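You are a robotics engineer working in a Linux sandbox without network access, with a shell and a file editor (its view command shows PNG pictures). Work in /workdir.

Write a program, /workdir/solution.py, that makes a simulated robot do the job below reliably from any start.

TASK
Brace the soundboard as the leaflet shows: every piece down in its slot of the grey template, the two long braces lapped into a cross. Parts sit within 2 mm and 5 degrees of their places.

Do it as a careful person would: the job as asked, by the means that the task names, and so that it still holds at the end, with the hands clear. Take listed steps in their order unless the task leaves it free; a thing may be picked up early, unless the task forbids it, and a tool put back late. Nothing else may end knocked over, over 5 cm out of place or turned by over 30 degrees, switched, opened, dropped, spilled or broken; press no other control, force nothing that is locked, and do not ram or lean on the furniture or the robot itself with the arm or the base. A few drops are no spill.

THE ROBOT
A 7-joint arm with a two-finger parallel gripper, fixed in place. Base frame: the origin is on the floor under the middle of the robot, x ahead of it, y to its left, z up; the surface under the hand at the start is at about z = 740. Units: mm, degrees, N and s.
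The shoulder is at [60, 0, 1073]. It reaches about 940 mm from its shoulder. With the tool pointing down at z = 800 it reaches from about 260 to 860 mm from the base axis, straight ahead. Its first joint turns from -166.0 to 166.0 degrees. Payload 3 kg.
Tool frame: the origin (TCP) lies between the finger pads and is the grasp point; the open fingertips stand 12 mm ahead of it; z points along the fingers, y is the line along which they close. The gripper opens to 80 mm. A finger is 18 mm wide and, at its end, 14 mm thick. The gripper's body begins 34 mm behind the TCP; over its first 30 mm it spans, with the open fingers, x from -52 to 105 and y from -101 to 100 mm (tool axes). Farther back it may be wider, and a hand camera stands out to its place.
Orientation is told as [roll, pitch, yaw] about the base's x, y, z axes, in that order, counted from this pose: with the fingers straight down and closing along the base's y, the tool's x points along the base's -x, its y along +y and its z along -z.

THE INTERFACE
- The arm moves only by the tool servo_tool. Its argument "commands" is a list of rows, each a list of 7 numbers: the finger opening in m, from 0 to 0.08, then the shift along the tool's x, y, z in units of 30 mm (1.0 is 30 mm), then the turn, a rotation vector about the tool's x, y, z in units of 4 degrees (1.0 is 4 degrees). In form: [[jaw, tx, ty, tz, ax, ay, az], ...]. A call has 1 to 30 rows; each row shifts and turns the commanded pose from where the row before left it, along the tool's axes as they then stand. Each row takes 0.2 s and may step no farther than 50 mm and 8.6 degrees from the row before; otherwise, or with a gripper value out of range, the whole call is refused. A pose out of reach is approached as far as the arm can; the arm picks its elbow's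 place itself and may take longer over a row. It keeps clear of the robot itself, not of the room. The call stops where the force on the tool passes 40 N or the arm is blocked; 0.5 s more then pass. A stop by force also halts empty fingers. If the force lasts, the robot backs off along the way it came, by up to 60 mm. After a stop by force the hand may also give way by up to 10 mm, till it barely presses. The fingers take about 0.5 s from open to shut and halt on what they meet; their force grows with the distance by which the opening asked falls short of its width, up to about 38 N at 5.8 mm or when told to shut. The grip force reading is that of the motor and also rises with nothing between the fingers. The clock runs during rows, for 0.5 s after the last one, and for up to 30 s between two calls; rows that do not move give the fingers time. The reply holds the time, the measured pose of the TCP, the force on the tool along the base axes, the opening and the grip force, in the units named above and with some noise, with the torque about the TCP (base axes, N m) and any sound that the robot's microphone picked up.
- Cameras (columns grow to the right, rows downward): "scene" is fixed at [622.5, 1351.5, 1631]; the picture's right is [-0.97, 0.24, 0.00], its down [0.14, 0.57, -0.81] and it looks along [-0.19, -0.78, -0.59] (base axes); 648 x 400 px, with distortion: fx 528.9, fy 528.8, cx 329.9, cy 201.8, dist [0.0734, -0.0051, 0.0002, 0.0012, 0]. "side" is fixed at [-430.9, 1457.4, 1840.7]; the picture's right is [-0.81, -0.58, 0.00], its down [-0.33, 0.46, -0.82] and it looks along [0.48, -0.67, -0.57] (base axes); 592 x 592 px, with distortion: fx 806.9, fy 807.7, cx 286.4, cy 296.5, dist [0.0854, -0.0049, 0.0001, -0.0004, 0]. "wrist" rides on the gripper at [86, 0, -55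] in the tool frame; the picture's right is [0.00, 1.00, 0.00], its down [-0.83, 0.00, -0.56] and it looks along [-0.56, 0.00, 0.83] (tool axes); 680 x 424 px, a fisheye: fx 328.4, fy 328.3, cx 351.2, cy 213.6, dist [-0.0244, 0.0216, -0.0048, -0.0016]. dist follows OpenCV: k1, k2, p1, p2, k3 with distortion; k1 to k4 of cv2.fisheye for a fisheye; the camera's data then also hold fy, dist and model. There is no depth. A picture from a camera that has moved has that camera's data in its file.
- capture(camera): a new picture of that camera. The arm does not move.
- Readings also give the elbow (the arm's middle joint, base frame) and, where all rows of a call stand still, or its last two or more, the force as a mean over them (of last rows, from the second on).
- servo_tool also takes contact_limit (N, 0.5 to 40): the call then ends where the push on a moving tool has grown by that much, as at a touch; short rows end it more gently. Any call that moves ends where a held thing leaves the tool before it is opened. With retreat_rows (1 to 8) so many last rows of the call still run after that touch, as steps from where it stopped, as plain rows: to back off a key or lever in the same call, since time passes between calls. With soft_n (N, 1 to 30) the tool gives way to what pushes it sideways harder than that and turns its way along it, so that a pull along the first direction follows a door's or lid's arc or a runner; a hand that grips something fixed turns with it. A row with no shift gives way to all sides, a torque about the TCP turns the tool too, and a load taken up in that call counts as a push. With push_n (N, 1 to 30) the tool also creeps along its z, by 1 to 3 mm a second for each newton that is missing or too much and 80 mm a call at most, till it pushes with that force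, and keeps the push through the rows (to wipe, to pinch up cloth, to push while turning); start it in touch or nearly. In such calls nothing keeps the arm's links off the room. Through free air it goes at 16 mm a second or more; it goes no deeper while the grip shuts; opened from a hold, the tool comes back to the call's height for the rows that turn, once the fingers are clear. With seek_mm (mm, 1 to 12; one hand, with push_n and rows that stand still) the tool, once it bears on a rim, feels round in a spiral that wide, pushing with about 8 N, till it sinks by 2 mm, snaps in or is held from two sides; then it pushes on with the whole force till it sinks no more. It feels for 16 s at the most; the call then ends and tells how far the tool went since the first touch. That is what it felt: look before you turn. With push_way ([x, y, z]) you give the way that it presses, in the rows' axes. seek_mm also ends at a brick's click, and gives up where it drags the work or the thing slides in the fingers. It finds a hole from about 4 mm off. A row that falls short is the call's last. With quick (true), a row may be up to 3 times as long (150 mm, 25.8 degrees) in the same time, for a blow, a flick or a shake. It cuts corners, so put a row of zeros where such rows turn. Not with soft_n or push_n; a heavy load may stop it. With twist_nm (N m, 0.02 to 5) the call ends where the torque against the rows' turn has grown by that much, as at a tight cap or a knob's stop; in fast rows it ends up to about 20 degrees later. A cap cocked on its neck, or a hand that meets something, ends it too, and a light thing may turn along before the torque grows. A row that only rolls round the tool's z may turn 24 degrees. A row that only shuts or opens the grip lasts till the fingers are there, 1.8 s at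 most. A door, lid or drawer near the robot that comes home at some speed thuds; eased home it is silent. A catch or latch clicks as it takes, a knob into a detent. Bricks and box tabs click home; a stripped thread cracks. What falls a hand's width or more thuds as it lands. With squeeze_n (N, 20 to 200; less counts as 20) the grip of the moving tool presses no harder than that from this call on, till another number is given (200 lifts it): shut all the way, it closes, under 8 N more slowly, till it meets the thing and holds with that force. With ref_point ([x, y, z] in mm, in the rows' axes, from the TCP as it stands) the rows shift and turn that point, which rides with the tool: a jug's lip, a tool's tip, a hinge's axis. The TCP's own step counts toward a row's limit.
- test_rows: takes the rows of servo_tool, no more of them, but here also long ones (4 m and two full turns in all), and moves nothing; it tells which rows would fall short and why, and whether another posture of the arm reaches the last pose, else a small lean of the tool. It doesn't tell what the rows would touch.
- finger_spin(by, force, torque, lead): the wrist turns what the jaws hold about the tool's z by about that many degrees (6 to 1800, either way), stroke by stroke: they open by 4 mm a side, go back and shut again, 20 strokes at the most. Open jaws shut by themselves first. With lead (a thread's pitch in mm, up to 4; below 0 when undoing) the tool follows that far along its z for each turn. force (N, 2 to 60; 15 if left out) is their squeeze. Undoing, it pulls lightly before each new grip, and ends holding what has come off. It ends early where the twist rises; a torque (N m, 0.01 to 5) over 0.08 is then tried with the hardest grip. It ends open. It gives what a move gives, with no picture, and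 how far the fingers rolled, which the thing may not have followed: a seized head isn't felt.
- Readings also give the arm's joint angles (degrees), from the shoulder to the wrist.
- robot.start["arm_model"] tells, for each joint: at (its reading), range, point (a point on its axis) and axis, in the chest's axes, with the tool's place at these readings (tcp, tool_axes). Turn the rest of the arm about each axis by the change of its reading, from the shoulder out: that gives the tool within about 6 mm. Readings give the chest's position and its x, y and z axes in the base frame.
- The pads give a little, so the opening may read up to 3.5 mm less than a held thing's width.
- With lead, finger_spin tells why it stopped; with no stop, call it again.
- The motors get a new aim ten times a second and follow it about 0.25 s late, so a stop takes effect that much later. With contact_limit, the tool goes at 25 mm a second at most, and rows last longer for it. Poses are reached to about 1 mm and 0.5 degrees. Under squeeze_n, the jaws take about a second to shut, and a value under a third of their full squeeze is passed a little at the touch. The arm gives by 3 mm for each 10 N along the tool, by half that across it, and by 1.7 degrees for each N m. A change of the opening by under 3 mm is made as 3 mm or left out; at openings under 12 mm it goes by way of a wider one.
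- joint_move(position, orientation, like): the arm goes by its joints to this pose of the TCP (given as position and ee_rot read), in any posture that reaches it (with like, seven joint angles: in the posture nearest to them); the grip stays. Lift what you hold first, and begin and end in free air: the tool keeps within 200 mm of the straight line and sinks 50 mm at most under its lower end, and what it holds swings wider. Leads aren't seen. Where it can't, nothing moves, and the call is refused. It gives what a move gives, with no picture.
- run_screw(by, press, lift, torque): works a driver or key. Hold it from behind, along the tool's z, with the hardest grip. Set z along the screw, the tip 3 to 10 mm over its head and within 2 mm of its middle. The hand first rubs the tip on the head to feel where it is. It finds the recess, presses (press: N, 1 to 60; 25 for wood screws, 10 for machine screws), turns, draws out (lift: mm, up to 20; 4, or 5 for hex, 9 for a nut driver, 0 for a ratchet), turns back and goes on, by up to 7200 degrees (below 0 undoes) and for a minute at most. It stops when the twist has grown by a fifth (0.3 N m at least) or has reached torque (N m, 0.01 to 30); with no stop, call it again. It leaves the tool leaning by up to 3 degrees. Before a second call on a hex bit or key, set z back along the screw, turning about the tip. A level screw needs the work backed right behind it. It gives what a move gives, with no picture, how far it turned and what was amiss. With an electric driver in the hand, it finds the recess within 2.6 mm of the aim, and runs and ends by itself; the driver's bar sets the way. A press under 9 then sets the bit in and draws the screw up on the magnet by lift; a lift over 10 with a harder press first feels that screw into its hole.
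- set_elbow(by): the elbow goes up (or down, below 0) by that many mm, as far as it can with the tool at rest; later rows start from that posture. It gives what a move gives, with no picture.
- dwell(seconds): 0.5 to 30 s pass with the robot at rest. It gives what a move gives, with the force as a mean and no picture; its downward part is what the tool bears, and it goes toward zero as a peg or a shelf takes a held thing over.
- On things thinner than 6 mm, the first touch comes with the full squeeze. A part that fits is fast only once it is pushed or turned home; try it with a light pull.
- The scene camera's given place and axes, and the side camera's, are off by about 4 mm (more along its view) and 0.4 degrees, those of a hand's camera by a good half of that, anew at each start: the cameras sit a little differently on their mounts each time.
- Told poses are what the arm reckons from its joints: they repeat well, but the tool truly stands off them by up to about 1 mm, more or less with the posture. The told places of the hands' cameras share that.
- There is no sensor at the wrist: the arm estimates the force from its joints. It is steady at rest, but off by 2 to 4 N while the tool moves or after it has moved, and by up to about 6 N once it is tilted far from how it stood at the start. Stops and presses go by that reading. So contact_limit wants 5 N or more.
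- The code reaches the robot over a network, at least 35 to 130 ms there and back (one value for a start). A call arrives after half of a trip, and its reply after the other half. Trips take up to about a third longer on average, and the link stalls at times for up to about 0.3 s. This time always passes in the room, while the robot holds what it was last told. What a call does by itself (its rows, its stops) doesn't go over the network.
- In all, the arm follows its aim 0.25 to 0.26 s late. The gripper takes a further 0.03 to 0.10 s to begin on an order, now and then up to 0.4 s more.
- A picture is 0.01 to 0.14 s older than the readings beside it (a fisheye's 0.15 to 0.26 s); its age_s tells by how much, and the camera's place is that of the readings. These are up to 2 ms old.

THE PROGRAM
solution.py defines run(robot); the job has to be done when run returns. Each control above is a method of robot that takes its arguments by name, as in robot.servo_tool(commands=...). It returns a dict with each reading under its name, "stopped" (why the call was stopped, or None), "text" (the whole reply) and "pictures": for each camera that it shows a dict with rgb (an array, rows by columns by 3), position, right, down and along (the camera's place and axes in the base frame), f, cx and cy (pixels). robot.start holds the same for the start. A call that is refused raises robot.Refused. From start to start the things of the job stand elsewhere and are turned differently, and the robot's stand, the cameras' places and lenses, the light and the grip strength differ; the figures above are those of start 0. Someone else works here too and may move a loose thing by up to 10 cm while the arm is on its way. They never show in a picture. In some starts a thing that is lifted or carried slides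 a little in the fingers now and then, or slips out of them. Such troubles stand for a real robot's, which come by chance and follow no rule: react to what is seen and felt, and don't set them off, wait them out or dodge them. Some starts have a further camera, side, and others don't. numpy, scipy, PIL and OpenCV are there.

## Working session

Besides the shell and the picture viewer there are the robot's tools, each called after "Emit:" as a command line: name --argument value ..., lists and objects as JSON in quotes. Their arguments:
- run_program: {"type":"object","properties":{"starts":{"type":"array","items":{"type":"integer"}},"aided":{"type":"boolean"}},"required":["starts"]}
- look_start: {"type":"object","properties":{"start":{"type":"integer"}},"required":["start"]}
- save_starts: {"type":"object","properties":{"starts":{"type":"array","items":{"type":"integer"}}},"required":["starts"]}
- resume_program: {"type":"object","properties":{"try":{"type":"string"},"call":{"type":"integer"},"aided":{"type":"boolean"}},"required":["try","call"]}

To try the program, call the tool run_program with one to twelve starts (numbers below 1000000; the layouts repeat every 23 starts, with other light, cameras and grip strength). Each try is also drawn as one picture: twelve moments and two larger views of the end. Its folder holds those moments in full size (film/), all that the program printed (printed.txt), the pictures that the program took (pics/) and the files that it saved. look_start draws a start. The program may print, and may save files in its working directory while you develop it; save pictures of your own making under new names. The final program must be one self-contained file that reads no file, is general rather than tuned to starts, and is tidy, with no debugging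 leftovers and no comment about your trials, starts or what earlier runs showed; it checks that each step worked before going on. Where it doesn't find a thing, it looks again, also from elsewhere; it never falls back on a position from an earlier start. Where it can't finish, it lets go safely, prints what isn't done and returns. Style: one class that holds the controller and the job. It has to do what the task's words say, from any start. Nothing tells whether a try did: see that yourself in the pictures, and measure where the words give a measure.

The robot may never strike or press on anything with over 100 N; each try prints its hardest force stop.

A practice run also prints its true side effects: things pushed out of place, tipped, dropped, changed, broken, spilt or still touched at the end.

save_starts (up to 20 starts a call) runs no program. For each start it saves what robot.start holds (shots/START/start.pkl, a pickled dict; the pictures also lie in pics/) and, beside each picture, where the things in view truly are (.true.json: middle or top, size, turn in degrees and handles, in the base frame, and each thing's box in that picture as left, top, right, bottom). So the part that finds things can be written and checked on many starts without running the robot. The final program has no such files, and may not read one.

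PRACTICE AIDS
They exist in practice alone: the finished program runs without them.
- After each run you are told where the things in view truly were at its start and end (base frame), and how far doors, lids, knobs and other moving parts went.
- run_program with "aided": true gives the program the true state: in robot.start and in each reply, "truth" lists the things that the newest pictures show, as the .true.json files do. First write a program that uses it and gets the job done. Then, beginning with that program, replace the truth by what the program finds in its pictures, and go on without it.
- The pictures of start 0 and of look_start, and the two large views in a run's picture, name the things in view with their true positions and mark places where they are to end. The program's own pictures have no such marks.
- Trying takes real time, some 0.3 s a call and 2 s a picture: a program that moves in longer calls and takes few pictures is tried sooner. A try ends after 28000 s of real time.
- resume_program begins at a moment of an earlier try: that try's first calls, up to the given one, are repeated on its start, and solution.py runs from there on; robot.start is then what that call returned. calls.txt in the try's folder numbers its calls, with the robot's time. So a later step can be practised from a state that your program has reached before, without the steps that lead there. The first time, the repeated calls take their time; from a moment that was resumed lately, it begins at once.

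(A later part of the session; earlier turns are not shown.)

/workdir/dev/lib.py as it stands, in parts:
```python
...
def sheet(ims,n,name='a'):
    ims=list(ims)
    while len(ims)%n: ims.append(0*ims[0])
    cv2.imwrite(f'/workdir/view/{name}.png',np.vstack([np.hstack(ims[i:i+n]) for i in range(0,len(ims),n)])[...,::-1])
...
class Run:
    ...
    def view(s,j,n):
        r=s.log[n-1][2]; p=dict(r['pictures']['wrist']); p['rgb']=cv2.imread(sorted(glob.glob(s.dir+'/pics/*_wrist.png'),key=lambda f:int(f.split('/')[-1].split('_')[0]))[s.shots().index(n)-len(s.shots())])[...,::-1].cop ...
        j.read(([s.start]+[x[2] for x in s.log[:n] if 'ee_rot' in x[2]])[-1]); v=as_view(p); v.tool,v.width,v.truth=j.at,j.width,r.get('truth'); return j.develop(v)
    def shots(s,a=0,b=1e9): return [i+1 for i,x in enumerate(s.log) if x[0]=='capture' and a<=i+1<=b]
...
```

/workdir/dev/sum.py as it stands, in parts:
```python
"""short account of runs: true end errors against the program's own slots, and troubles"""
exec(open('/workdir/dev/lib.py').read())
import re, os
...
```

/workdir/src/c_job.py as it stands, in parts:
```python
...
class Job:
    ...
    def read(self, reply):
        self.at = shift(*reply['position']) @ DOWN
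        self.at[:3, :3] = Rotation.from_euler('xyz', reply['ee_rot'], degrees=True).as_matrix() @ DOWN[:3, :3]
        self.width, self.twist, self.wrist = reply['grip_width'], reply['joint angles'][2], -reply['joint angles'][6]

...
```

Emit:
run_program --starts '[305,306,307,308,309,310,311,312,313,314,297,299]' --aided false

```text
start 305: the program ran to its end; ended at 858 s after 405 calls; force stops 0; side effects: none; picture: runs/045_start305/film.png
truly, at the start (base frame, mm): top-notched cross brace middle [357.0, 566.0, 748.0], turned 49.0 degrees; bottom-notched cross brace middle [668.0, 108.0, 748.0], turned 44.0 degrees; thick cross bar middle [878.0, 299.0, 748.0], turned 55.0 degrees; long tone bar middle [144.0, 675.0, 747.0], turned 65.0 degrees; short tone bar middle [260.0, 601.0, 747.0], turned 29.0 degrees; finger brace middle [196.0, 488.0, 746.0], turned 50.0 degrees; finger brace middle [316.0, 725.0, 746.0], turned 155.0 degrees; finger brace middle [272.0, 684.0, 746.0], turned -129.0 degrees; finger brace middle [720.0, 22.0, 746.0], turned 44.0 degrees; finger brace middle [786.0, 140.0, 746.0], turned -178.0 degrees; finger brace middle [616.0, -41.0, 746.0], turned 8.0 degrees; flat neck graft middle [771.0, -53.0, 744.0], turned -168.0 degrees; tail block middle [148.0, 419.0, 755.0], turned -123.0 degrees; dark bridge plate middle [890.0, 65.0, 753.0], turned -28.0 degrees
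truly, at the end (base frame, mm): top-notched cross brace middle [453.0, 297.0, 763.0], turned 0.0 degrees; bottom-notched cross brace middle [488.0, 332.0, 763.0], turned -90.0 degrees; thick cross bar middle [578.0, 208.0, 763.0], turned 45.0 degrees; long tone bar middle [403.0, 388.0, 762.0], turned 59.0 degrees; short tone bar middle [369.0, 408.0, 762.0], turned 59.0 degrees; finger brace middle [519.0, 369.0, 761.0], turned 0.0 degrees; finger brace middle [516.0, 194.0, 761.0], turned 135.0 degrees; finger brace middle [519.0, 409.0, 761.0], turned 179.0 degrees; finger brace middle [376.0, 264.0, 761.0], turned 90.0 degrees; finger brace middle [590.0, 269.0, 761.0], turned 135.0 degrees; finger brace middle [416.0, 264.0, 761.0], turned -90.0 degrees; flat neck graft middle [599.0, 186.0, 759.0], turned -135.0 degrees; tail block middle [346.0, 438.0, 770.0], turned -135.0 degrees; dark bridge plate middle [438.0, 347.0, 757.0], turned -45.0 degrees; wooden rest middle [891.0, 65.0, 745.0], turned 63.0 degrees
calls 405 cpu 34 seated 14

start 306: the program ran to its end; ended at 1050 s after 514 calls; force stops 1, the hardest at 40 N; side effects: none; picture: runs/045_start306/film.png
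truly, at the start (base frame, mm): top-notched cross brace middle [123.0, 659.0, 748.0], turned -151.0 degrees; bottom-notched cross brace middle [883.0, -6.0, 748.0], turned -153.0 degrees; thick cross bar middle [678.0, 84.0, 748.0], turned 56.0 degrees; long tone bar middle [281.0, 570.0, 747.0], turned 45.0 degrees; short tone bar middle [243.0, 493.0, 747.0], turned 45.0 degrees; finger brace middle [81.0, 458.0, 746.0], turned 87.0 degrees; finger brace middle [370.0, 682.0, 746.0], turned -15.0 degrees; finger brace middle [301.0, 727.0, 746.0], turned -17.0 degrees; finger brace middle [383.0, 76.0, 746.0], turned 119.0 degrees; finger brace middle [656.0, 343.0, 746.0], turned 150.0 degrees; finger brace middle [787.0, 202.0, 746.0], turned 76.0 degrees; flat neck graft middle [669.0, -54.0, 744.0], turned 71.0 degrees; tail block middle [133.0, 509.0, 755.0], turned 2.0 degrees; dark bridge plate middle [852.0, 90.0, 753.0], turned -45.0 degrees
truly, at the end (base frame, mm): top-notched cross brace middle [418.0, 262.0, 763.0], turned 0.0 degrees; bottom-notched cross brace middle [453.0, 297.0, 763.0], turned -90.0 degrees; thick cross bar middle [542.0, 172.0, 763.0], turned 45.0 degrees; long tone bar middle [368.0, 354.0, 762.0], turned 59.0 degrees; short tone bar middle [333.0, 373.0, 762.0], turned 59.0 degrees; finger brace middle [380.0, 230.0, 761.0], turned 90.0 degrees; finger brace middle [484.0, 374.0, 761.0], turned 0.0 degrees; finger brace middle [480.0, 159.0, 761.0], turned -45.0 degrees; finger brace middle [341.0, 229.0, 761.0], turned 90.0 degrees; finger brace middle [485.0, 334.0, 761.0], turned -180.0 degrees; finger brace middle [555.0, 234.0, 761.0], turned 135.0 degrees; flat neck graft middle [563.0, 151.0, 759.0], turned 45.0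 degrees; tail block middle [310.0, 403.0, 770.0], turned 45.0 degrees; dark bridge plate middle [402.0, 312.0, 757.0], turned -45.0 degrees
calls 514 cpu 40 seated 14

start 307: the program ran to its end; ended at 871 s after 404 calls; force stops 0; side effects: none; picture: runs/045_start307/film.png
truly, at the start (base frame, mm): top-notched cross brace middle [682.0, 358.0, 748.0], turned -157.0 degrees; bottom-notched cross brace middle [342.0, -387.0, 748.0], turned -87.0 degrees; thick cross bar middle [514.0, -307.0, 748.0], turned 164.0 degrees; long tone bar middle [396.0, 511.0, 747.0], turned -8.0 degrees; short tone bar middle [756.0, 500.0, 747.0], turned 125.0 degrees; finger brace middle [502.0, 358.0, 746.0], turned 82.0 degrees; finger brace middle [436.0, 435.0, 746.0], turned 118.0 degrees; finger brace middle [349.0, 346.0, 746.0], turned -100.0 degrees; finger brace middle [501.0, -484.0, 746.0], turned 175.0 degrees; finger brace middle [696.0, -412.0, 746.0], turned 54.0 degrees; finger brace middle [419.0, -398.0, 746.0], turned -152.0 degrees; flat neck graft middle [658.0, -232.0, 744.0], turned 165.0 degrees; tail block middle [427.0, 319.0, 755.0], turned -63.0 degrees; dark bridge plate middle [586.0, -400.0, 753.0], turned -75.0 degrees; bracing leaflet middle [848.0, -74.0, 873.0], turned -90.0 degrees
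truly, at the end (base frame, mm): top-notched cross brace middle [480.0, 40.0, 763.0], turned -45.0 degrees; bottom-notched cross brace middle [529.0, 40.0, 763.0], turned -135.0 degrees; thick cross bar middle [504.0, -112.0, 763.0], turned 180.0 degrees; long tone bar middle [510.0, 140.0, 762.0], turned 14.0 degrees; short tone bar middle [499.0, 178.0, 762.0], turned 14.0 degrees; finger brace middle [579.0, 43.0, 761.0], turned 135.0 degrees; finger brace middle [431.0, 43.0, 761.0], turned 45.0 degrees; finger brace middle [606.0, 72.0, 761.0], turned 135.0 degrees; finger brace middle [452.0, -78.0, 761.0], turned -90.0 degrees; finger brace middle [558.0, -78.0, 761.0], turned 90.0 degrees; finger brace middle [403.0, 71.0, 761.0], turned -135.0 degrees; flat neck graft middle [506.0, -142.0, 759.0], turned 180.0 degrees; tail block middle [506.0, 215.0, 770.0], turned 0.0 degrees; dark bridge plate middle [505.0, 86.0, 757.0], turned -90.0 degrees; wooden rest middle [586.0, -402.0, 745.0], turned 16.0 degrees; bracing leaflet middle [848.0, -74.0, 873.0], turned -90.0 degrees
calls 404 cpu 34 seated 14

start 308: the program ran to its end; ended at 1043 s after 501 calls; force stops 2, the hardest at 40 N; side effects: none; picture: runs/045_start308/film.png
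truly, at the start (base frame, mm): top-notched cross brace middle [255.0, 571.0, 748.0], turned 45.0 degrees; bottom-notched cross brace middle [664.0, 167.0, 748.0], turned 42.0 degrees; thick cross bar middle [711.0, 140.0, 748.0], turned 47.0 degrees; long tone bar middle [297.0, 717.0, 747.0], turned -121.0 degrees; short tone bar middle [183.0, 703.0, 747.0], turned 41.0 degrees; finger brace middle [368.0, 702.0, 746.0], turned 96.0 degrees; finger brace middle [10.0, 676.0, 746.0], turned 118.0 degrees; finger brace middle [108.0, 605.0, 746.0], turned -134.0 degrees; finger brace middle [794.0, 43.0, 746.0], turned -122.0 degrees; finger brace middle [629.0, 50.0, 746.0], turned 161.0 degrees; finger brace middle [592.0, 151.0, 746.0], turned -158.0 degrees; flat neck graft middle [551.0, 22.0, 744.0], turned 154.0 degrees; tail block middle [511.0, 552.0, 755.0], turned 131.0 degrees; dark bridge plate middle [792.0, 130.0, 753.0], turned -51.0 degrees
truly, at the end (base frame, mm): top-notched cross brace middle [417.0, 332.0, 763.0], turned 0.0 degrees; bottom-notched cross brace middle [452.0, 368.0, 763.0], turned -90.0 degrees; thick cross bar middle [542.0, 242.0, 763.0], turned 45.0 degrees; long tone bar middle [367.0, 424.0, 762.0], turned -121.0 degrees; short tone bar middle [333.0, 444.0, 762.0], turned 59.0 degrees; finger brace middle [484.0, 444.0, 761.0], turned 0.0 degrees; finger brace middle [480.0, 229.0, 761.0], turned 135.0 degrees; finger brace middle [340.0, 300.0, 761.0], turned -90.0 degrees; finger brace middle [555.0, 305.0, 761.0], turned -45.0 degrees; finger brace middle [381.0, 300.0, 761.0], turned 90.0 degrees; finger brace middle [485.0, 404.0, 761.0], turned -180.0 degrees; flat neck graft middle [564.0, 222.0, 759.0],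 turned -135.0 degrees; tail block middle [311.0, 473.0, 770.0], turned 45.0 degrees; dark bridge plate middle [402.0, 382.0, 757.0], turned -45.0 degrees; wooden rest middle [790.0, 133.0, 745.0], turned 37.0 degrees
calls 501 cpu 32 seated 14

start 309: the program ran to its end; ended at 853 s after 417 calls; force stops 0; side effects: none; picture: runs/045_start309/film.png
truly, at the start (base frame, mm): top-notched cross brace middle [172.0, 538.0, 748.0], turned -136.0 degrees; bottom-notched cross brace middle [624.0, 164.0, 748.0], turned 38.0 degrees; thick cross bar middle [673.0, 105.0, 748.0], turned 40.0 degrees; long tone bar middle [266.0, 552.0, 747.0], turned -125.0 degrees; short tone bar middle [60.0, 638.0, 747.0], turned 46.0 degrees; finger brace middle [119.0, 601.0, 746.0], turned -34.0 degrees; finger brace middle [231.0, 697.0, 746.0], turned 68.0 degrees; finger brace middle [151.0, 668.0, 746.0], turned -39.0 degrees; finger brace middle [558.0, -1.0, 746.0], turned 3.0 degrees; finger brace middle [794.0, 262.0, 746.0], turned -99.0 degrees; finger brace middle [607.0, -106.0, 746.0], turned -12.0 degrees; flat neck graft middle [668.0, -145.0, 744.0], turned 59.0 degrees; tail block middle [130.0, 771.0, 755.0], turned -55.0 degrees; dark bridge plate middle [727.0, 55.0, 753.0], turned -62.0 degrees; bracing leaflet middle [590.0, 552.0, 873.0], turned -47.0 degrees
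truly, at the end (base frame, mm): top-notched cross brace middle [383.0, 297.0, 763.0], turned 0.0 degrees; bottom-notched cross brace middle [417.0, 332.0, 763.0], turned -90.0 degrees; thick cross bar middle [507.0, 207.0, 763.0], turned 45.0 degrees; long tone bar middle [332.0, 388.0, 762.0], turned -121.0 degrees; short tone bar middle [298.0, 408.0, 762.0], turned 59.0 degrees; finger brace middle [305.0, 265.0, 761.0], turned -90.0 degrees; finger brace middle [449.0, 409.0, 761.0], turned 0.0 degrees; finger brace middle [445.0, 194.0, 761.0], turned -45.0 degrees; finger brace middle [345.0, 265.0, 761.0], turned -90.0 degrees; finger brace middle [450.0, 369.0, 761.0], turned 0.0 degrees; finger brace middle [520.0, 269.0, 761.0], turned -45.0 degrees; flat neck graft middle [528.0, 186.0, 759.0], turned 45.0 degrees; tail block middle [276.0, 438.0, 770.0], turned -135.0 degrees; dark bridge plate middle [367.0, 347.0, 757.0], turned -45.0 degrees; wooden rest middle [728.0, 52.0, 745.0], turned 30.0 degrees; bracing leaflet middle [590.0, 552.0, 873.0], turned -47.0 degrees
calls 417 cpu 33 seated 14

start 310: the program ran to its end; ended at 848 s after 404 calls; force stops 0; side effects: none; picture: runs/045_start310/film.png
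truly, at the start (base frame, mm): top-notched cross brace middle [569.0, 313.0, 748.0], turned 0.0 degrees; bottom-notched cross brace middle [523.0, -432.0, 748.0], turned 91.0 degrees; thick cross bar middle [737.0, -266.0, 748.0], turned 11.0 degrees; long tone bar middle [621.0, 390.0, 747.0], turned 162.0 degrees; short tone bar middle [670.0, 284.0, 747.0], turned 6.0 degrees; finger brace middle [505.0, 372.0, 746.0], turned 163.0 degrees; finger brace middle [446.0, 475.0, 746.0], turned -174.0 degrees; finger brace middle [610.0, 491.0, 746.0], turned -166.0 degrees; finger brace middle [613.0, -383.0, 746.0], turned -105.0 degrees; finger brace middle [688.0, -475.0, 746.0], turned 20.0 degrees; finger brace middle [474.0, -312.0, 746.0], turned -1.0 degrees; flat neck graft middle [582.0, -224.0, 744.0], turned -1.0 degrees; tail block middle [606.0, 550.0, 755.0], turned -163.0 degrees; dark bridge plate middle [728.0, -384.0, 753.0], turned -86.0 degrees
truly, at the end (base frame, mm): top-notched cross brace middle [580.0, 40.0, 763.0], turned -45.0 degrees; bottom-notched cross brace middle [630.0, 40.0, 763.0], turned -135.0 degrees; thick cross bar middle [604.0, -112.0, 763.0], turned 0.0 degrees; long tone bar middle [609.0, 140.0, 762.0], turned -166.0 degrees; short tone bar middle [599.0, 178.0, 762.0], turned 14.0 degrees; finger brace middle [678.0, 44.0, 761.0], turned 135.0 degrees; finger brace middle [503.0, 71.0, 761.0], turned -135.0 degrees; finger brace middle [706.0, 72.0, 761.0], turned 135.0 degrees; finger brace middle [658.0, -78.0, 761.0], turned -90.0 degrees; finger brace middle [552.0, -77.0, 761.0], turned 90.0 degrees; finger brace middle [531.0, 43.0, 761.0], turned 45.0 degrees; flat neck graft middle [604.0, -142.0, 759.0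], turned 0.0 degrees; tail block middle [604.0, 215.0, 770.0], turned 180.0 degrees; dark bridge plate middle [605.0, 86.0, 757.0], turned -90.0 degrees; wooden rest middle [728.0, -385.0, 745.0], turned 5.0 degrees; bracing leaflet middle [928.0, 49.0, 873.0], turned -84.0 degrees
calls 404 cpu 32 seated 14

start 311: the program ran to its end; ended at 3461 s after 1726 calls; force stops 0; side effects: none; picture: runs/045_start311/film.png
truly, at the start (base frame, mm): top-notched cross brace middle [286.0, 606.0, 748.0], turned -140.0 degrees; bottom-notched cross brace middle [601.0, 198.0, 748.0], turned 45.0 degrees; thick cross bar middle [648.0, 191.0, 748.0], turned 53.0 degrees; long tone bar middle [193.0, 791.0, 747.0], turned 145.0 degrees; short tone bar middle [93.0, 431.0, 747.0], turned 128.0 degrees; finger brace middle [73.0, 505.0, 746.0], turned -31.0 degrees; finger brace middle [113.0, 698.0, 746.0], turned 43.0 degrees; finger brace middle [100.0, 598.0, 746.0], turned 180.0 degrees; finger brace middle [554.0, 59.0, 746.0], turned -92.0 degrees; finger brace middle [789.0, 100.0, 746.0], turned -128.0 degrees; finger brace middle [635.0, -32.0, 746.0], turned -26.0 degrees; flat neck graft middle [867.0, 171.0, 744.0], turned -30.0 degrees; tail block middle [201.0, 661.0, 755.0], turned 95.0 degrees; dark bridge plate middle [688.0, 89.0, 753.0], turned -37.0 degrees
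truly, at the end (base frame, mm): top-notched cross brace middle [382.0, 368.0, 763.0], turned 0.0 degrees; bottom-notched cross brace middle [418.0, 403.0, 763.0], turned -90.0 degrees; thick cross bar middle [507.0, 278.0, 763.0], turned 45.0 degrees; long tone bar middle [332.0, 459.0, 762.0], turned 59.0 degrees; short tone bar middle [298.0, 479.0, 762.0], turned 59.0 degrees; finger brace middle [450.0, 440.0, 761.0], turned 0.0 degrees; finger brace middle [305.0, 336.0, 761.0], turned 90.0 degrees; finger brace middle [450.0, 479.0, 761.0], turned -180.0 degrees; finger brace middle [345.0, 336.0, 761.0], turned -90.0 degrees; finger brace middle [520.0, 340.0, 761.0], turned -45.0 degrees; finger brace middle [445.0, 265.0, 761.0], turned -45.0 degrees; flat neck graft middle [528.0, 256.0, 759.0], turned 45.0 degrees; tail block middle [276.0, 508.0, 770.0], turned 45.0 degrees; dark bridge plate middle [367.0, 418.0, 757.0], turned -45.0 degrees; wooden rest middle [688.0, 89.0, 745.0], turned 53.0 degrees
calls 1726 cpu 300 seated 14

start 312: the program ran to its end; ended at 892 s after 432 calls; force stops 0; side effects: none; picture: runs/045_start312/film.png
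truly, at the start (base frame, mm): top-notched cross brace middle [150.0, 550.0, 748.0], turned 48.0 degrees; bottom-notched cross brace middle [515.0, 195.0, 748.0], turned 48.0 degrees; thick cross bar middle [581.0, 198.0, 748.0], turned 50.0 degrees; long tone bar middle [236.0, 746.0, 747.0], turned 48.0 degrees; short tone bar middle [174.0, 830.0, 747.0], turned -24.0 degrees; finger brace middle [122.0, 804.0, 746.0], turned 138.0 degrees; finger brace middle [117.0, 627.0, 746.0], turned -66.0 degrees; finger brace middle [97.0, 706.0, 746.0], turned -176.0 degrees; finger brace middle [563.0, 6.0, 746.0], turned -139.0 degrees; finger brace middle [849.0, 202.0, 746.0], turned -150.0 degrees; finger brace middle [729.0, 68.0, 746.0], turned -102.0 degrees; flat neck graft middle [649.0, 131.0, 744.0], turned 45.0 degrees; tail block middle [24.0, 608.0, 755.0], turned 101.0 degrees; dark bridge plate middle [748.0, 239.0, 753.0], turned -28.0 degrees; bracing leaflet middle [635.0, 535.0, 873.0], turned -38.0 degrees
truly, at the end (base frame, mm): top-notched cross brace middle [312.0, 368.0, 763.0], turned 0.0 degrees; bottom-notched cross brace middle [346.0, 402.0, 763.0], turned -90.0 degrees; thick cross bar middle [436.0, 278.0, 763.0], turned 45.0 degrees; long tone bar middle [262.0, 459.0, 762.0], turned 59.0 degrees; short tone bar middle [227.0, 479.0, 762.0], turned -121.0 degrees; finger brace middle [234.0, 335.0, 761.0], turned 90.0 degrees; finger brace middle [379.0, 439.0, 761.0], turned 0.0 degrees; finger brace middle [379.0, 479.0, 761.0], turned 180.0 degrees; finger brace middle [274.0, 335.0, 761.0], turned -90.0 degrees; finger brace middle [374.0, 265.0, 761.0], turned -45.0 degrees; finger brace middle [449.0, 340.0, 761.0], turned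 -45.0 degrees; flat neck graft middle [457.0, 256.0, 759.0], turned 45.0 degrees; tail block middle [205.0, 509.0, 770.0], turned 45.0 degrees; dark bridge plate middle [296.0, 418.0, 757.0], turned -45.0 degrees; bracing leaflet middle [635.0, 535.0, 873.0], turned -38.0 degrees; wooden rest middle [751.0, 238.0, 745.0], turned 64.0 degrees
calls 432 cpu 36 seated 14

start 313: the program ran to its end; ended at 888 s after 417 calls; force stops 0; side effects: none; picture: runs/045_start313/film.png
truly, at the start (base frame, mm): top-notched cross brace middle [291.0, 449.0, 748.0], turned 43.0 degrees; bottom-notched cross brace middle [707.0, 108.0, 748.0], turned 43.0 degrees; thick cross bar middle [820.0, 136.0, 748.0], turned 44.0 degrees; long tone bar middle [420.0, 521.0, 747.0], turned -139.0 degrees; short tone bar middle [337.0, 644.0, 747.0], turned 83.0 degrees; finger brace middle [284.0, 232.0, 746.0], turned -133.0 degrees; finger brace middle [153.0, 469.0, 746.0], turned -68.0 degrees; finger brace middle [199.0, 434.0, 746.0], turned 18.0 degrees; finger brace middle [849.0, 17.0, 746.0], turned -65.0 degrees; finger brace middle [727.0, 40.0, 746.0], turned -85.0 degrees; finger brace middle [603.0, -65.0, 746.0], turned 140.0 degrees; flat neck graft middle [683.0, -76.0, 744.0], turned 150.0 degrees; tail block middle [227.0, 615.0, 755.0], turned -168.0 degrees; dark bridge plate middle [938.0, 72.0, 753.0], turned -45.0 degrees; bracing leaflet middle [797.0, 480.0, 873.0], turned -44.0 degrees
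truly, at the end (base frame, mm): top-notched cross brace middle [489.0, 262.0, 763.0], turned 0.0 degrees; bottom-notched cross brace middle [524.0, 297.0, 763.0], turned -90.0 degrees; thick cross bar middle [613.0, 172.0, 763.0], turned 45.0 degrees; long tone bar middle [438.0, 353.0, 762.0], turned -121.0 degrees; short tone bar middle [404.0, 373.0, 762.0], turned 59.0 degrees; finger brace middle [555.0, 334.0, 761.0], turned 180.0 degrees; finger brace middle [411.0, 229.0, 761.0], turned -90.0 degrees; finger brace middle [555.0, 374.0, 761.0], turned 0.0 degrees; finger brace middle [551.0, 158.0, 761.0], turned -45.0 degrees; finger brace middle [625.0, 234.0, 761.0], turned -45.0 degrees; finger brace middle [451.0, 229.0, 761.0], turned 90.0 degrees; flat neck graft middle [634.0, 150.0, 759.0], turned -135.0 degrees; tail block middle [382.0, 402.0, 770.0], turned -135.0 degrees; dark bridge plate middle [473.0, 312.0, 757.0], turned -45.0 degrees
calls 417 cpu 35 seated 14

start 314: the program ran to its end; ended at 1087 s after 512 calls; force stops 0; side effects: none; picture: runs/045_start314/film.png
truly, at the start (base frame, mm): top-notched cross brace middle [336.0, 373.0, 748.0], turned 45.0 degrees; bottom-notched cross brace middle [704.0, 22.0, 748.0], turned 41.0 degrees; thick cross bar middle [734.0, -29.0, 748.0], turned 56.0 degrees; long tone bar middle [378.0, 482.0, 747.0], turned 48.0 degrees; short tone bar middle [257.0, 509.0, 747.0], turned 110.0 degrees; finger brace middle [187.0, 446.0, 746.0], turned 33.0 degrees; finger brace middle [552.0, 524.0, 746.0], turned 76.0 degrees; finger brace middle [402.0, 554.0, 746.0], turned 56.0 degrees; finger brace middle [439.0, 7.0, 746.0], turned -3.0 degrees; finger brace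 middle [676.0, -164.0, 746.0], turned -7.0 degrees; finger brace middle [734.0, -205.0, 746.0], turned 126.0 degrees; flat neck graft middle [844.0, -178.0, 744.0], turned -104.0 degrees; tail block middle [183.0, 374.0, 755.0], turned -177.0 degrees; dark bridge plate middle [917.0, -17.0, 753.0], turned -20.0 degrees
truly, at the end (base frame, mm): top-notched cross brace middle [488.0, 191.0, 763.0], turned 0.0 degrees; bottom-notched cross brace middle [523.0, 226.0, 763.0], turned -90.0 degrees; thick cross bar middle [613.0, 101.0, 763.0], turned 45.0 degrees; long tone bar middle [438.0, 283.0, 762.0], turned 59.0 degrees; short tone bar middle [404.0, 303.0, 762.0], turned 59.0 degrees; finger brace middle [556.0, 303.0, 761.0], turned 0.0 degrees; finger brace middle [555.0, 263.0, 761.0], turned 0.0 degrees; finger brace middle [411.0, 158.0, 761.0], turned 90.0 degrees; finger brace middle [451.0, 159.0, 761.0], turned -90.0 degrees; finger brace middle [626.0, 163.0, 761.0], turned -45.0 degrees; finger brace middle [551.0, 88.0, 761.0], turned 135.0 degrees; flat neck graft middle [634.0, 80.0, 759.0], turned 45.0 degrees; tail block middle [381.0, 332.0, 770.0], turned -135.0 degrees; dark bridge plate middle [473.0, 241.0, 757.0], turned -45.0 degrees; bracing leaflet middle [781.0, 397.0, 873.0], turned -41.0 degrees
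calls 512 cpu 37 seated 14

start 297: the program ran to its end; ended at 833 s after 391 calls; force stops 0; side effects: none; picture: runs/045_start297/film.png
truly, at the start (base frame, mm): top-notched cross brace middle [266.0, 569.0, 748.0], turned 36.0 degrees; bottom-notched cross brace middle [611.0, 143.0, 748.0], turned 43.0 degrees; thick cross bar middle [689.0, 102.0, 748.0], turned -148.0 degrees; long tone bar middle [181.0, 664.0, 747.0], turned 98.0 degrees; short tone bar middle [54.0, 662.0, 747.0], turned -40.0 degrees; finger brace middle [238.0, 752.0, 746.0], turned 142.0 degrees; finger brace middle [5.0, 631.0, 746.0], turned -133.0 degrees; finger brace middle [131.0, 574.0, 746.0], turned -117.0 degrees; finger brace middle [617.0, -16.0, 746.0], turned -139.0 degrees; finger brace middle [799.0, 212.0, 746.0], turned 61.0 degrees; finger brace middle [618.0, -134.0, 746.0], turned 63.0 degrees; flat neck graft middle [760.0, -85.0, 744.0], turned 162.0 degrees; tail block middle [76.0, 475.0, 755.0], turned -83.0 degrees; dark bridge plate middle [796.0, 90.0, 753.0], turned -48.0 degrees; bracing leaflet middle [696.0, 492.0, 873.0], turned -48.0 degrees
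truly, at the end (base frame, mm): top-notched cross brace middle [382.0, 297.0, 763.0], turned 0.0 degrees; bottom-notched cross brace middle [417.0, 331.0, 763.0], turned -90.0 degrees; thick cross bar middle [507.0, 207.0, 763.0], turned -135.0 degrees; long tone bar middle [332.0, 389.0, 762.0], turned 59.0 degrees; short tone bar middle [298.0, 408.0, 762.0], turned -121.0 degrees; finger brace middle [445.0, 194.0, 761.0], turned 135.0 degrees; finger brace middle [305.0, 264.0, 761.0], turned -90.0 degrees; finger brace middle [449.0, 369.0, 761.0], turned 180.0 degrees; finger brace middle [345.0, 265.0, 761.0], turned -90.0 degrees; finger brace middle [449.0, 409.0, 761.0], turned 0.0 degrees; finger brace middle [520.0, 269.0, 761.0], turned 135.0 degrees; flat neck graft middle [528.0, 187.0, 759.0], turned -135.0 degrees; tail block middle [275.0, 438.0, 770.0], turned -135.0 degrees; dark bridge plate middle [367.0, 347.0, 757.0], turned -45.0 degrees; wooden rest middle [794.0, 92.0, 745.0], turned 40.0 degrees; bracing leaflet middle [696.0, 492.0, 873.0], turned -48.0 degrees
calls 391 cpu 28 seated 14

start 299: the program ran to its end; ended at 787 s after 381 calls; force stops 0; side effects: none; picture: runs/045_start299/film.png
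truly, at the start (base frame, mm): top-notched cross brace middle [398.0, 506.0, 748.0], turned -2.0 degrees; bottom-notched cross brace middle [424.0, -21.0, 748.0], turned -2.0 degrees; thick cross bar middle [503.0, -60.0, 748.0], turned 1.0 degrees; long tone bar middle [413.0, 570.0, 747.0], turned 6.0 degrees; short tone bar middle [259.0, 585.0, 747.0], turned -53.0 degrees; finger brace middle [356.0, 607.0, 746.0], turned -177.0 degrees; finger brace middle [598.0, 510.0, 746.0], turned -43.0 degrees; finger brace middle [319.0, 719.0, 746.0], turned -143.0 degrees; finger brace middle [401.0, -245.0, 746.0], turned 103.0 degrees; finger brace middle [496.0, -285.0, 746.0], turned -173.0 degrees; finger brace middle [500.0, -227.0, 746.0], turned 120.0 degrees; flat neck graft middle [308.0, -133.0, 744.0], turned -151.0 degrees; tail block middle [482.0, 654.0, 755.0], turned -92.0 degrees; dark bridge plate middle [505.0, -145.0, 753.0], turned -110.0 degrees; wooden rest middle [505.0, -145.0, 745.0], turned -20.0 degrees; bracing leaflet middle [752.0, 176.0, 873.0], turned -91.0 degrees
truly, at the end (base frame, mm): top-notched cross brace middle [380.0, 240.0, 763.0], turned -45.0 degrees; bottom-notched cross brace middle [430.0, 240.0, 763.0], turned -135.0 degrees; thick cross bar middle [406.0, 88.0, 763.0], turned 0.0 degrees; long tone bar middle [410.0, 340.0, 762.0], turned 14.0 degrees; short tone bar middle [401.0, 378.0, 762.0], turned 14.0 degrees; finger brace middle [507.0, 271.0, 761.0], turned 135.0 degrees; finger brace middle [479.0, 243.0, 761.0], turned -45.0 degrees; finger brace middle [331.0, 243.0, 761.0], turned -136.0 degrees; finger brace middle [304.0, 272.0, 761.0], turned -135.0 degrees; finger brace middle [352.0, 123.0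, 761.0], turned -90.0 degrees; finger brace middle [458.0, 122.0, 761.0], turned 90.0 degrees; flat neck graft middle [405.0, 58.0, 759.0], turned 0.0 degrees; tail block middle [404.0, 415.0, 770.0], turned -180.0 degrees; dark bridge plate middle [405.0, 286.0, 757.0], turned -90.0 degrees; wooden rest middle [506.0, -144.0, 745.0], turned -21.0 degrees; bracing leaflet middle [752.0, 176.0, 873.0], turned -91.0 degrees
calls 381 cpu 33 seated 14
```

```bash
cd /workdir; sort -k2 -n /tmp/mem.log | tail -2; python3 dev/sum.py 045
```

```text
08:26:16 3971 13 25 4108
08:26:20 3972 11 25 4108
045_start297 taps 14 picks 15 : 48 slid; 49!bridge plate slipped
045_start299 taps 14 picks 14 : 
045_start305 taps 14 picks 16 : 
045_start306 taps 15 picks 19 : 135!long tone bar slipped; 154 dragT; 224 dragT; 226 gone:F(397; 321!F slipped; 339 suT; 349!F slipped; 460 FORCE
045_start307 taps 14 picks 16 : 48 slid
045_start308 taps 18 picks 18 : 65 FORCE; 65 rub2.6; 66 CHECK0; 213 FORCE; 214 dragT; 386 CHECK10
045_start309 taps 14 picks 16 : 49!bridge plate slipped; 384 slid
045_start310 taps 14 picks 16 : 53 slid
045_start311 taps 13 picks 16 : 51!bridge plate slipped; 62 miss ['bridge plate']; 64 gone:bridg; 64 CHECK0; 83 miss ['bridge plate']; 92 miss ['bridge plate']; 116 miss ['bridge plate']; 125 miss ['bridge plate']; 125!no bridge plate was found; 129 gone:bridg; 129 CHECK0; 148 miss ['bridge plate']; 157 miss ['bridge plate']; 180 miss ['bridge plate']; 190 miss ['bridge plate']; 190!no bridge plate was found; 194 gone:bridg; 194 CHECK0; 213 miss ['bridge plate']; 222 miss ['bridge plate']; 246 miss ['bridge plate']; 256 miss ['bridge plate']; 256!no bridge plate was found; 261 gone:bridg; 261 CHECK0; 282 miss ['bridge plate']; 291 miss ['bridge plate']; 315 miss ['bridge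 plate']; 324 miss ['bridge plate']; 324!no bridge plate was found; 329 gone:bridg; 329 CHECK0; 349 miss ['bridge plate']; 357 miss ['bridge plate']; 381 miss ['bridge plate']; 391 miss ['bridge plate']; 391!no bridge plate was found; 396 gone:bridg; 396 CHECK0; 416 miss ['bridge plate']; 425 miss ['bridge plate']; 449 miss ['bridge plate']; 458 miss ['bridge plate']; 458!no bridge plate was found; 462 gone:bridg; 462 CHECK0; 481 miss ['bridge plate']; 490 miss ['bridge plate']; 514 miss ['bridge plate']; 524 miss ['bridge plate']; 524!no bridge plate was found; 529 gone:bridg; 529 CHECK0; 549 miss ['bridge plate']; 558 miss ['bridge plate']; 582 miss ['bridge plate']; 592 miss ['bridge plate']; 592!no bridge plate was found; 596 gone:bridg; 596 CHECK0; 616 miss ['bridge plate']; 625 miss ['bridge plate']; 649 miss ['bridge plate']; 659 miss ['bridge plate']; 659!no bridge plate was found; 663 gone:bridg; 663 CHECK0; 682 miss ['bridge plate']; 691 miss ['bridge plate']; 715 miss ['bridge plate']
045_start312 taps 14 picks 17 : 
045_start313 taps 15 picks 17 : 334!neck graft slipped
045_start314 taps 15 picks 21 : 262!slot of F was not made out; 325!slot of F was not made out; 327!F slipped; 425!neck graft slipped
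```

```bash
cd /workdir; awk 'NR%10==1' /tmp/mem.log | tr '\n' ';'; echo; sed -n 8,32p runs/045_start311/trace.txt | cut -c1-170; echo ...; grep -n -B14 "check 0 -> True" runs/045_start311/trace.txt | cut -c1-170; grep -c "no bridge plate was found" runs/045_start311/trace.txt
```

```text
08:16:48 340 3644 1 12;08:17:28 337 3647 1 12;08:18:08 354 3630 1 12;08:18:49 364 3620 1 12;08:19:29 343 3640 1 12;08:20:09 806 3178 9 688;08:20:49 1079 2904 9 978;08:21:29 1448 2536 11 1406;08:22:10 2030 1954 17 2161;08:22:50 2188 1796 17 2311;08:23:30 2433 1550 17 2560;08:24:11 3161 823 25 3512;08:24:51 3534 450 25 3917;08:25:31 3883 101 25 4116;08:26:12 3960 24 25 4108;
37 get_bearings -> None
39    side bridge plate(688.3 88.9 750.9 -127.1)0.96
39 inspect bridge plate(688.3 88.9 750.9 -127.1)0.96 -> .
41    along [-0.27  0.2   0.3 ] -0.29 0.81 dz 0.39
43    trim 0 [-0.1   0.03  0.12] [-0.1   0.   -0.18]
45    trim 1 [-0.12  0.17  0.32] [-0.1   0.   -0.18]
46    width 29.0 30.0 axis 1 [  6.58 618.68 764.3   46.22   0.1   -0.  ]
47 pick bridge plate(688.6 89.0 750.9 -127.4)0.96 . . . -> None
50    in hand [-0.21  0.08  0.34] [ 0.03 -0.18 -0.  ] 0.65
50    grip [-23.28   0.1   13.38] slot [ 0.09 -0.24  0.19] -0.04 0.92
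50 aim_at_slot 0 (367.6 417.5 754.8 -135.1) -> (367.4 417.6 755.0 -135.1)
51    stop: stopped in row 9: the held thing left the tool; the commanded pose is now the measured one z=789.0 w=0.0 [-0.5, 0.3, 2.5]
51 attempt TROUBLE the bridge plate slipped out of the fingers
62 find_pieces . . 240 -> None
62    missing ['bridge plate']
62 recover -> None
64    side bridge plate(365.8 417.0 760.7 -134.8)0.51
64 inspect bridge plate(367.6 417.5 754.8 -135.1) -> None
64 check 0 -> False
83 find_pieces . . 720 -> None
83    missing ['bridge plate']
92 find_pieces . . 240 -> None
92    missing ['bridge plate']
116 find_pieces . . 720 -> None
116    missing ['bridge plate']
...
275-1336    missing ['bridge plate']
276-1345 find_pieces . . 240 -> None
277-1345    missing ['bridge plate']
278-1368 find_pieces . . 720 -> None
279-1368    missing ['bridge plate']
280-1377 find_pieces . . 240 -> None
281-1377    missing ['bridge plate']
282-1377 attempt TROUBLE no bridge plate was found
283-1379 recover -> None
284-1382    side bridge plate(368.2 419.1 754.5 -134.9)0.58
285-1382 inspect bridge plate(368.2 419.1 754.5 -134.9)0.58 -> .
286-1382    ends [ 1.62 -2.3 ] [-1.52 -0.67]
287-1384    pressed 2.8 [-2.5, -0.3, 10.1]
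288-1386    rubbed 0.0 [5.9, -2.8, 6.2]
289:1387 check 0 -> True
20
```

```bash
cd /workdir; cat > dev/pics.py <<'E'
import sys; exec(open('/workdir/dev/lib.py').read())
R=Run(sys.argv[1]); F=sorted(glob.glob(R.dir+'/pics/*_wrist.png'),key=lambda f:int(f.split('/')[-1].split('_')[0])); S=R.shots(); F=F[-len(S):]
ims=[]
for n in map(int,sys.argv[2:]):
    k=min(range(len(S)),key=lambda i:abs(S[i]-n)); im=cv2.imread(F[k])[...,::-1].copy(); cv2.putText(im,str(S[k]),(5,20),0,.7,(255,255,0),2); ims.append(im)
sheet(ims,2)
E
python3 dev/pics.py 045_start311 50 56 58 64
```

```text
(no output)
```

View /workdir/view/a.png

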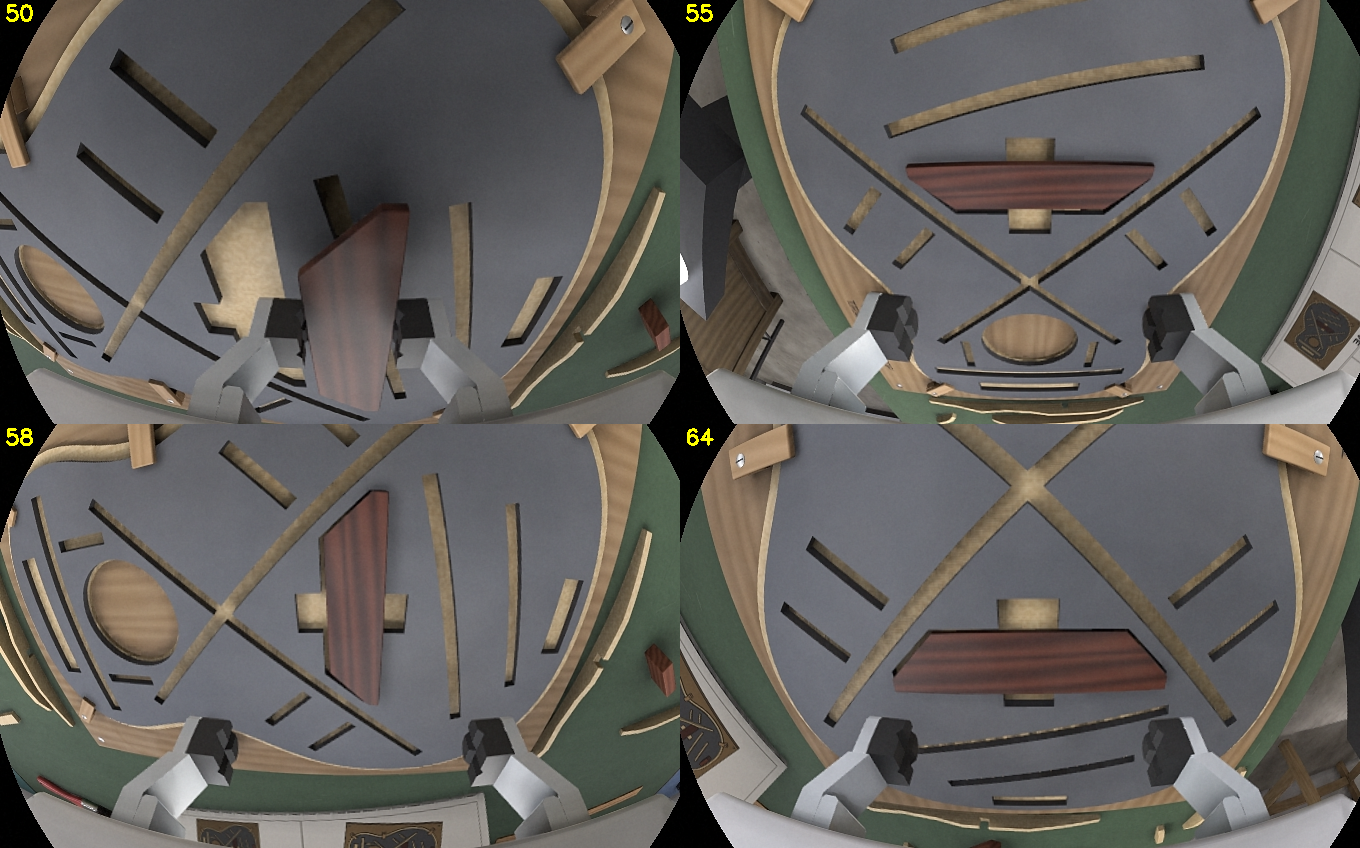

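```bash
cd /workdir; t(){ awk -v a=$2 -v b=$3 '$1>=a && $1<=b' runs/$1/trace.txt | grep -v " trim" | cut -c1-190; echo; }; t 045_start308 47 92; t 045_start308 205 222; t 045_start308 374 400; t 045_start306 440 470
```

```text
47    width 29.0 30.0 axis 1 [  9.18 724.27 764.8   30.02   0.1   -0.1 ]
48 pick bridge plate(792.4 128.7 751.3 -140.8)0.95 . . . -> None
51    in hand [-0.39 -0.42  0.84] [ 0.    0.07 -0.71] 0.81
51    grip [-22.69  -0.46  13.51] slot [-0.16  0.09  0.15] -0.08 0.92
51 aim_at_slot 0 (402.8 382.1 755.2 -135.2) -> (403.0 382.2 755.4 -135.2)
57    tap 0 0 0.37 [-0.23 -0.79] [-0.24  0.14  0.29] [0.4, -1.5, 5.7]
57 insert (403.0 382.2 755.4 -135.2) -> True
62    side bridge plate(400.9 382.0 760.3 -134.8)0.65
62 inspect bridge plate(400.9 382.0 760.3 -134.8)0.65 -> .
62    ends [5.53 4.69] [ 1.46 -1.28]
64    pressed 3.7 [-0.5, -3.0, 13.0]
65    stop: stopped in row 30: the force on the tool passed its limit at 40 N (the readings are from a z=774.8 w=80.0 [-1.5, -0.5, 0.7]
65    rubbed 2.6 [-1.5, -0.5, 0.7]
66 check 0 -> False
68    side bridge plate(402.5 382.0 759.4 -134.9)0.77
68 inspect bridge plate(402.5 382.0 759.4 -134.9)0.77 -> .
68 any_grasp bridge plate(402.5 382.0 759.4 -134.9)0.77 . -> .
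70    along [-1.49  0.12 -0.09] 0.42 0.81 dz None
89    width 30.4 30.0 axis 1 [ 47.59 559.47 773.4  177.92  -2.2    0.6 ]
90 pick bridge plate(403.6 383.0 759.3 -134.5)0.77 . . . -> None

205    side short tone bar(334.3 443.2 755.4 -121.2)0.94
205 inspect short tone bar(334.3 443.2 755.4 -121.2)0.94 -> .
205    ends [0.2  0.22] [0.58 0.34]
205 check 4 -> True
207    side finger brace(592.1 150.6 740.1 21.9)0.97
207 inspect finger brace(592.1 150.6 740.1 21.9)0.97 -> .
207 any_grasp finger brace(592.1 150.6 740.1 21.9)0.97 . -> .
209    along [ 0.2   0.05 -0.19] -0.09 0.95 dz -0.3
212    drag [27.83 11.19  0.  ] [ 15.85 553.55 764.7  111.05   0.     0.  ] [0.3, -0.9, 6.5]
213    stop: stopped in row 11: the force on the tool passed its limit at 40 N (the readings are from a z=764.8 w=0.0 [0.9, -2.1, 1.0]
213    dragged [0.9, -2.1, 1.0]
214 drag_clear finger brace(620.1 161.9 740.1 21.8)0.97 . . -> True
216    side finger brace(617.0 159.5 740.0 21.7)0.95
216 inspect finger brace(617.0 159.5 740.0 21.7)0.95 -> .
218    along [-0.15 -0.51  0.69] 0.06 0.96 dz 0.48
222    width 6.0 7.0 axis 1 [ 15.97 579.26 758.8  185.83   0.1    0.2 ]

381    tap 0 -0.5 2.08 [-2.43 -0.6 ] [0.   0.31 0.1 ] [0.1, -4.6, 10.5]
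381 insert (480.3 229.2 755.6 134.8) -> True
386    side finger brace(482.6 226.8 757.5 -45.1)0.86
386 inspect finger brace(482.6 226.8 757.5 -45.1)0.86 -> .
386    ends [-0.05  4.57] [3.41 0.03]
386 check 10 -> False
388    side finger brace(482.6 226.8 757.5 -45.1)0.86
388 inspect finger brace(482.6 226.8 757.5 -45.1)0.86 -> .
390    along [-0.34  0.47  0.54] 0.63 0.85 dz None
395    width 6.2 7.0 axis 1 [ 28.5  478.92 776.3  107.13  -0.4    7.4 ]
396 pick finger brace(482.7 227.4 758.0 -44.5)0.86 . . . -> None
398    in hand [-0.8   0.39 -0.79] [0.04 0.97 0.26] 0.89
398    grip [-0.65 -0.31 18.43] slot [0.04 0.33 0.24] 0.01 0.86
398 aim_at_slot 10 (480.2 229.2 755.2 -45.2) -> (480.4 229.4 755.4 -45.2)

440    side finger brace(480.3 158.8 754.4 -45.0)0.83
440 inspect finger brace(480.3 158.8 754.4 -45.0)0.83 -> .
440    ends [-0.1  -0.38] [ 0.34 -0.  ]
440 check 10 -> True
442    side neck graft(668.9 -54.5 739.4 71.3)0.86
442 inspect neck graft(668.9 -54.5 739.4 71.3)0.86 -> .
445    along [0.42 0.26 0.37] -0.07 0.75 dz 0.2
454    width 16.9 18.0 axis 1 [ -5.13 611.25 755.7   76.63   0.    -0.1 ]
455 pick neck graft(668.8 -54.0 739.7 71.2)0.86 . . . -> None
457    in hand [ 0.8  -0.19 -0.33] [-0.02  0.42  0.15] 0.95
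457    grip [-1.26 -0.14 16.05] slot [-0.11  0.14  0.25] -0.14 0.95
457 aim_at_slot 11 (563.4 150.7 754.6 45.0) -> (563.2 150.7 754.9 44.9)
460    stop: stopped in row 19: the force on the tool passed its limit at 40 N (the readings are from a z=771.6 w=16.9 [0.9, 1.2, 0.7]
460    tap 0 0 -0.25 [ 0.19 -0.18] [-0.1   0.2  -0.06] [0.9, 1.2, 0.7]
460 insert (563.2 150.7 754.9 44.9) -> True
465    side neck graft(563.1 150.7 753.9 45.1)0.96
465 inspect neck graft(563.1 150.7 753.9 45.1)0.96 -> .
465    ends [-0.53 -0.81] [-0.28  0.18]
465 check 11 -> True
467    side thick cross bar(678.3 83.9 739.7 56.1)0.90
467 inspect thick cross bar(678.3 83.9 739.7 56.1)0.90 -> .
469    along [-0.48  0.11  0.23] -0.03 0.59 dz 0.28
```

```bash
cd /workdir; t(){ awk -v a=$2 -v b=$3 '$1>=a && $1<=b' runs/$1/trace.txt | grep -v " trim" | cut -c1-190; echo; }; t 045_start314 252 285; t 045_start314 318 342; python3 dev/pics.py 045_start314 262 325 
```

```text
252    side finger brace(401.2 554.1 739.8 56.1)0.97
252 inspect finger brace(401.2 554.1 739.8 56.1)0.97 -> .
255    along [ 0.31 -0.3   0.46] 0.36 0.94 dz 0.39
259    width 5.8 7.0 axis 1 [ 58.37 651.36 758.4   -2.17  -0.3   -0.1 ]
260 pick finger brace(401.6 554.2 740.0 56.5)0.97 . . . -> None
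262    in hand [0.06 0.14 0.31] [-0.02 -0.06 -0.05] 0.92
262    grip [ 0.01  0.14 18.38] slot [0.22 0.31 0.02] 0.03 0.26
262 attempt TROUBLE the slot of the finger brace was not made out
263 recover -> None
268 lay_down (532.4 530.1 739.9 0.3) -> None
270    side finger brace(186.3 446.1 739.9 32.7)0.94
270 inspect finger brace(186.3 446.1 739.9 32.7)0.94 -> .
272    along [-0.18 -0.13  0.23] -0.15 0.98 dz 0.19
276    width 5.8 7.0 axis 1 [ 74.23 463.02 758.6  138.17   0.1    0.1 ]
277 pick finger brace(186.2 445.9 740.0 32.5)0.94 . . . -> None
280    in hand [-0.19 -0.22  0.62] [ 0.    0.04 -0.11] 0.85
280    grip [-0.25  0.18 18.64] slot [-0.01  0.12  0.41] 0.09 0.44
280 aim_at_slot 6 (554.9 303.0 754.9 0.0) -> (554.9 303.1 755.3 0.1)
283    tap 0 0 -0.85 [-0.36  0.31] [ 0.04  0.1  -0.1 ] [-2.8, -3.1, 3.7]
283 insert (554.9 303.1 755.3 0.1) -> True

321    width 5.8 7.0 axis 1 [ 48.26 709.46 758.6  -48.36  -0.1    0.2 ]
322 pick finger brace(531.8 529.7 739.8 -0.1)0.91 . . . -> None
325    in hand [0.08 0.04 0.41] [-0.    0.1   0.03] 0.85
325    grip [ 0.07  0.06 18.81] slot [ 0.14 -0.11  0.09] 0.1 0.25
325 attempt TROUBLE the slot of the finger brace was not made out
326 recover -> None
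327    stop: stopped in row 17: the held thing left the tool; the commanded pose is now the measured on z=798.1 w=0.0 [1.5, -3.3, -0.1]
327 attempt TROUBLE the finger brace slipped out of the fingers
337 find_pieces . . 240 -> None
337    missing []
337 recover -> None
339    side finger brace(249.5 307.1 739.7 90.1)0.95
339 inspect finger brace(249.5 307.1 739.7 90.1)0.95 -> .
341    along [ 0.51 -0.46  0.63] 0.25 0.87 dz 0.47
```

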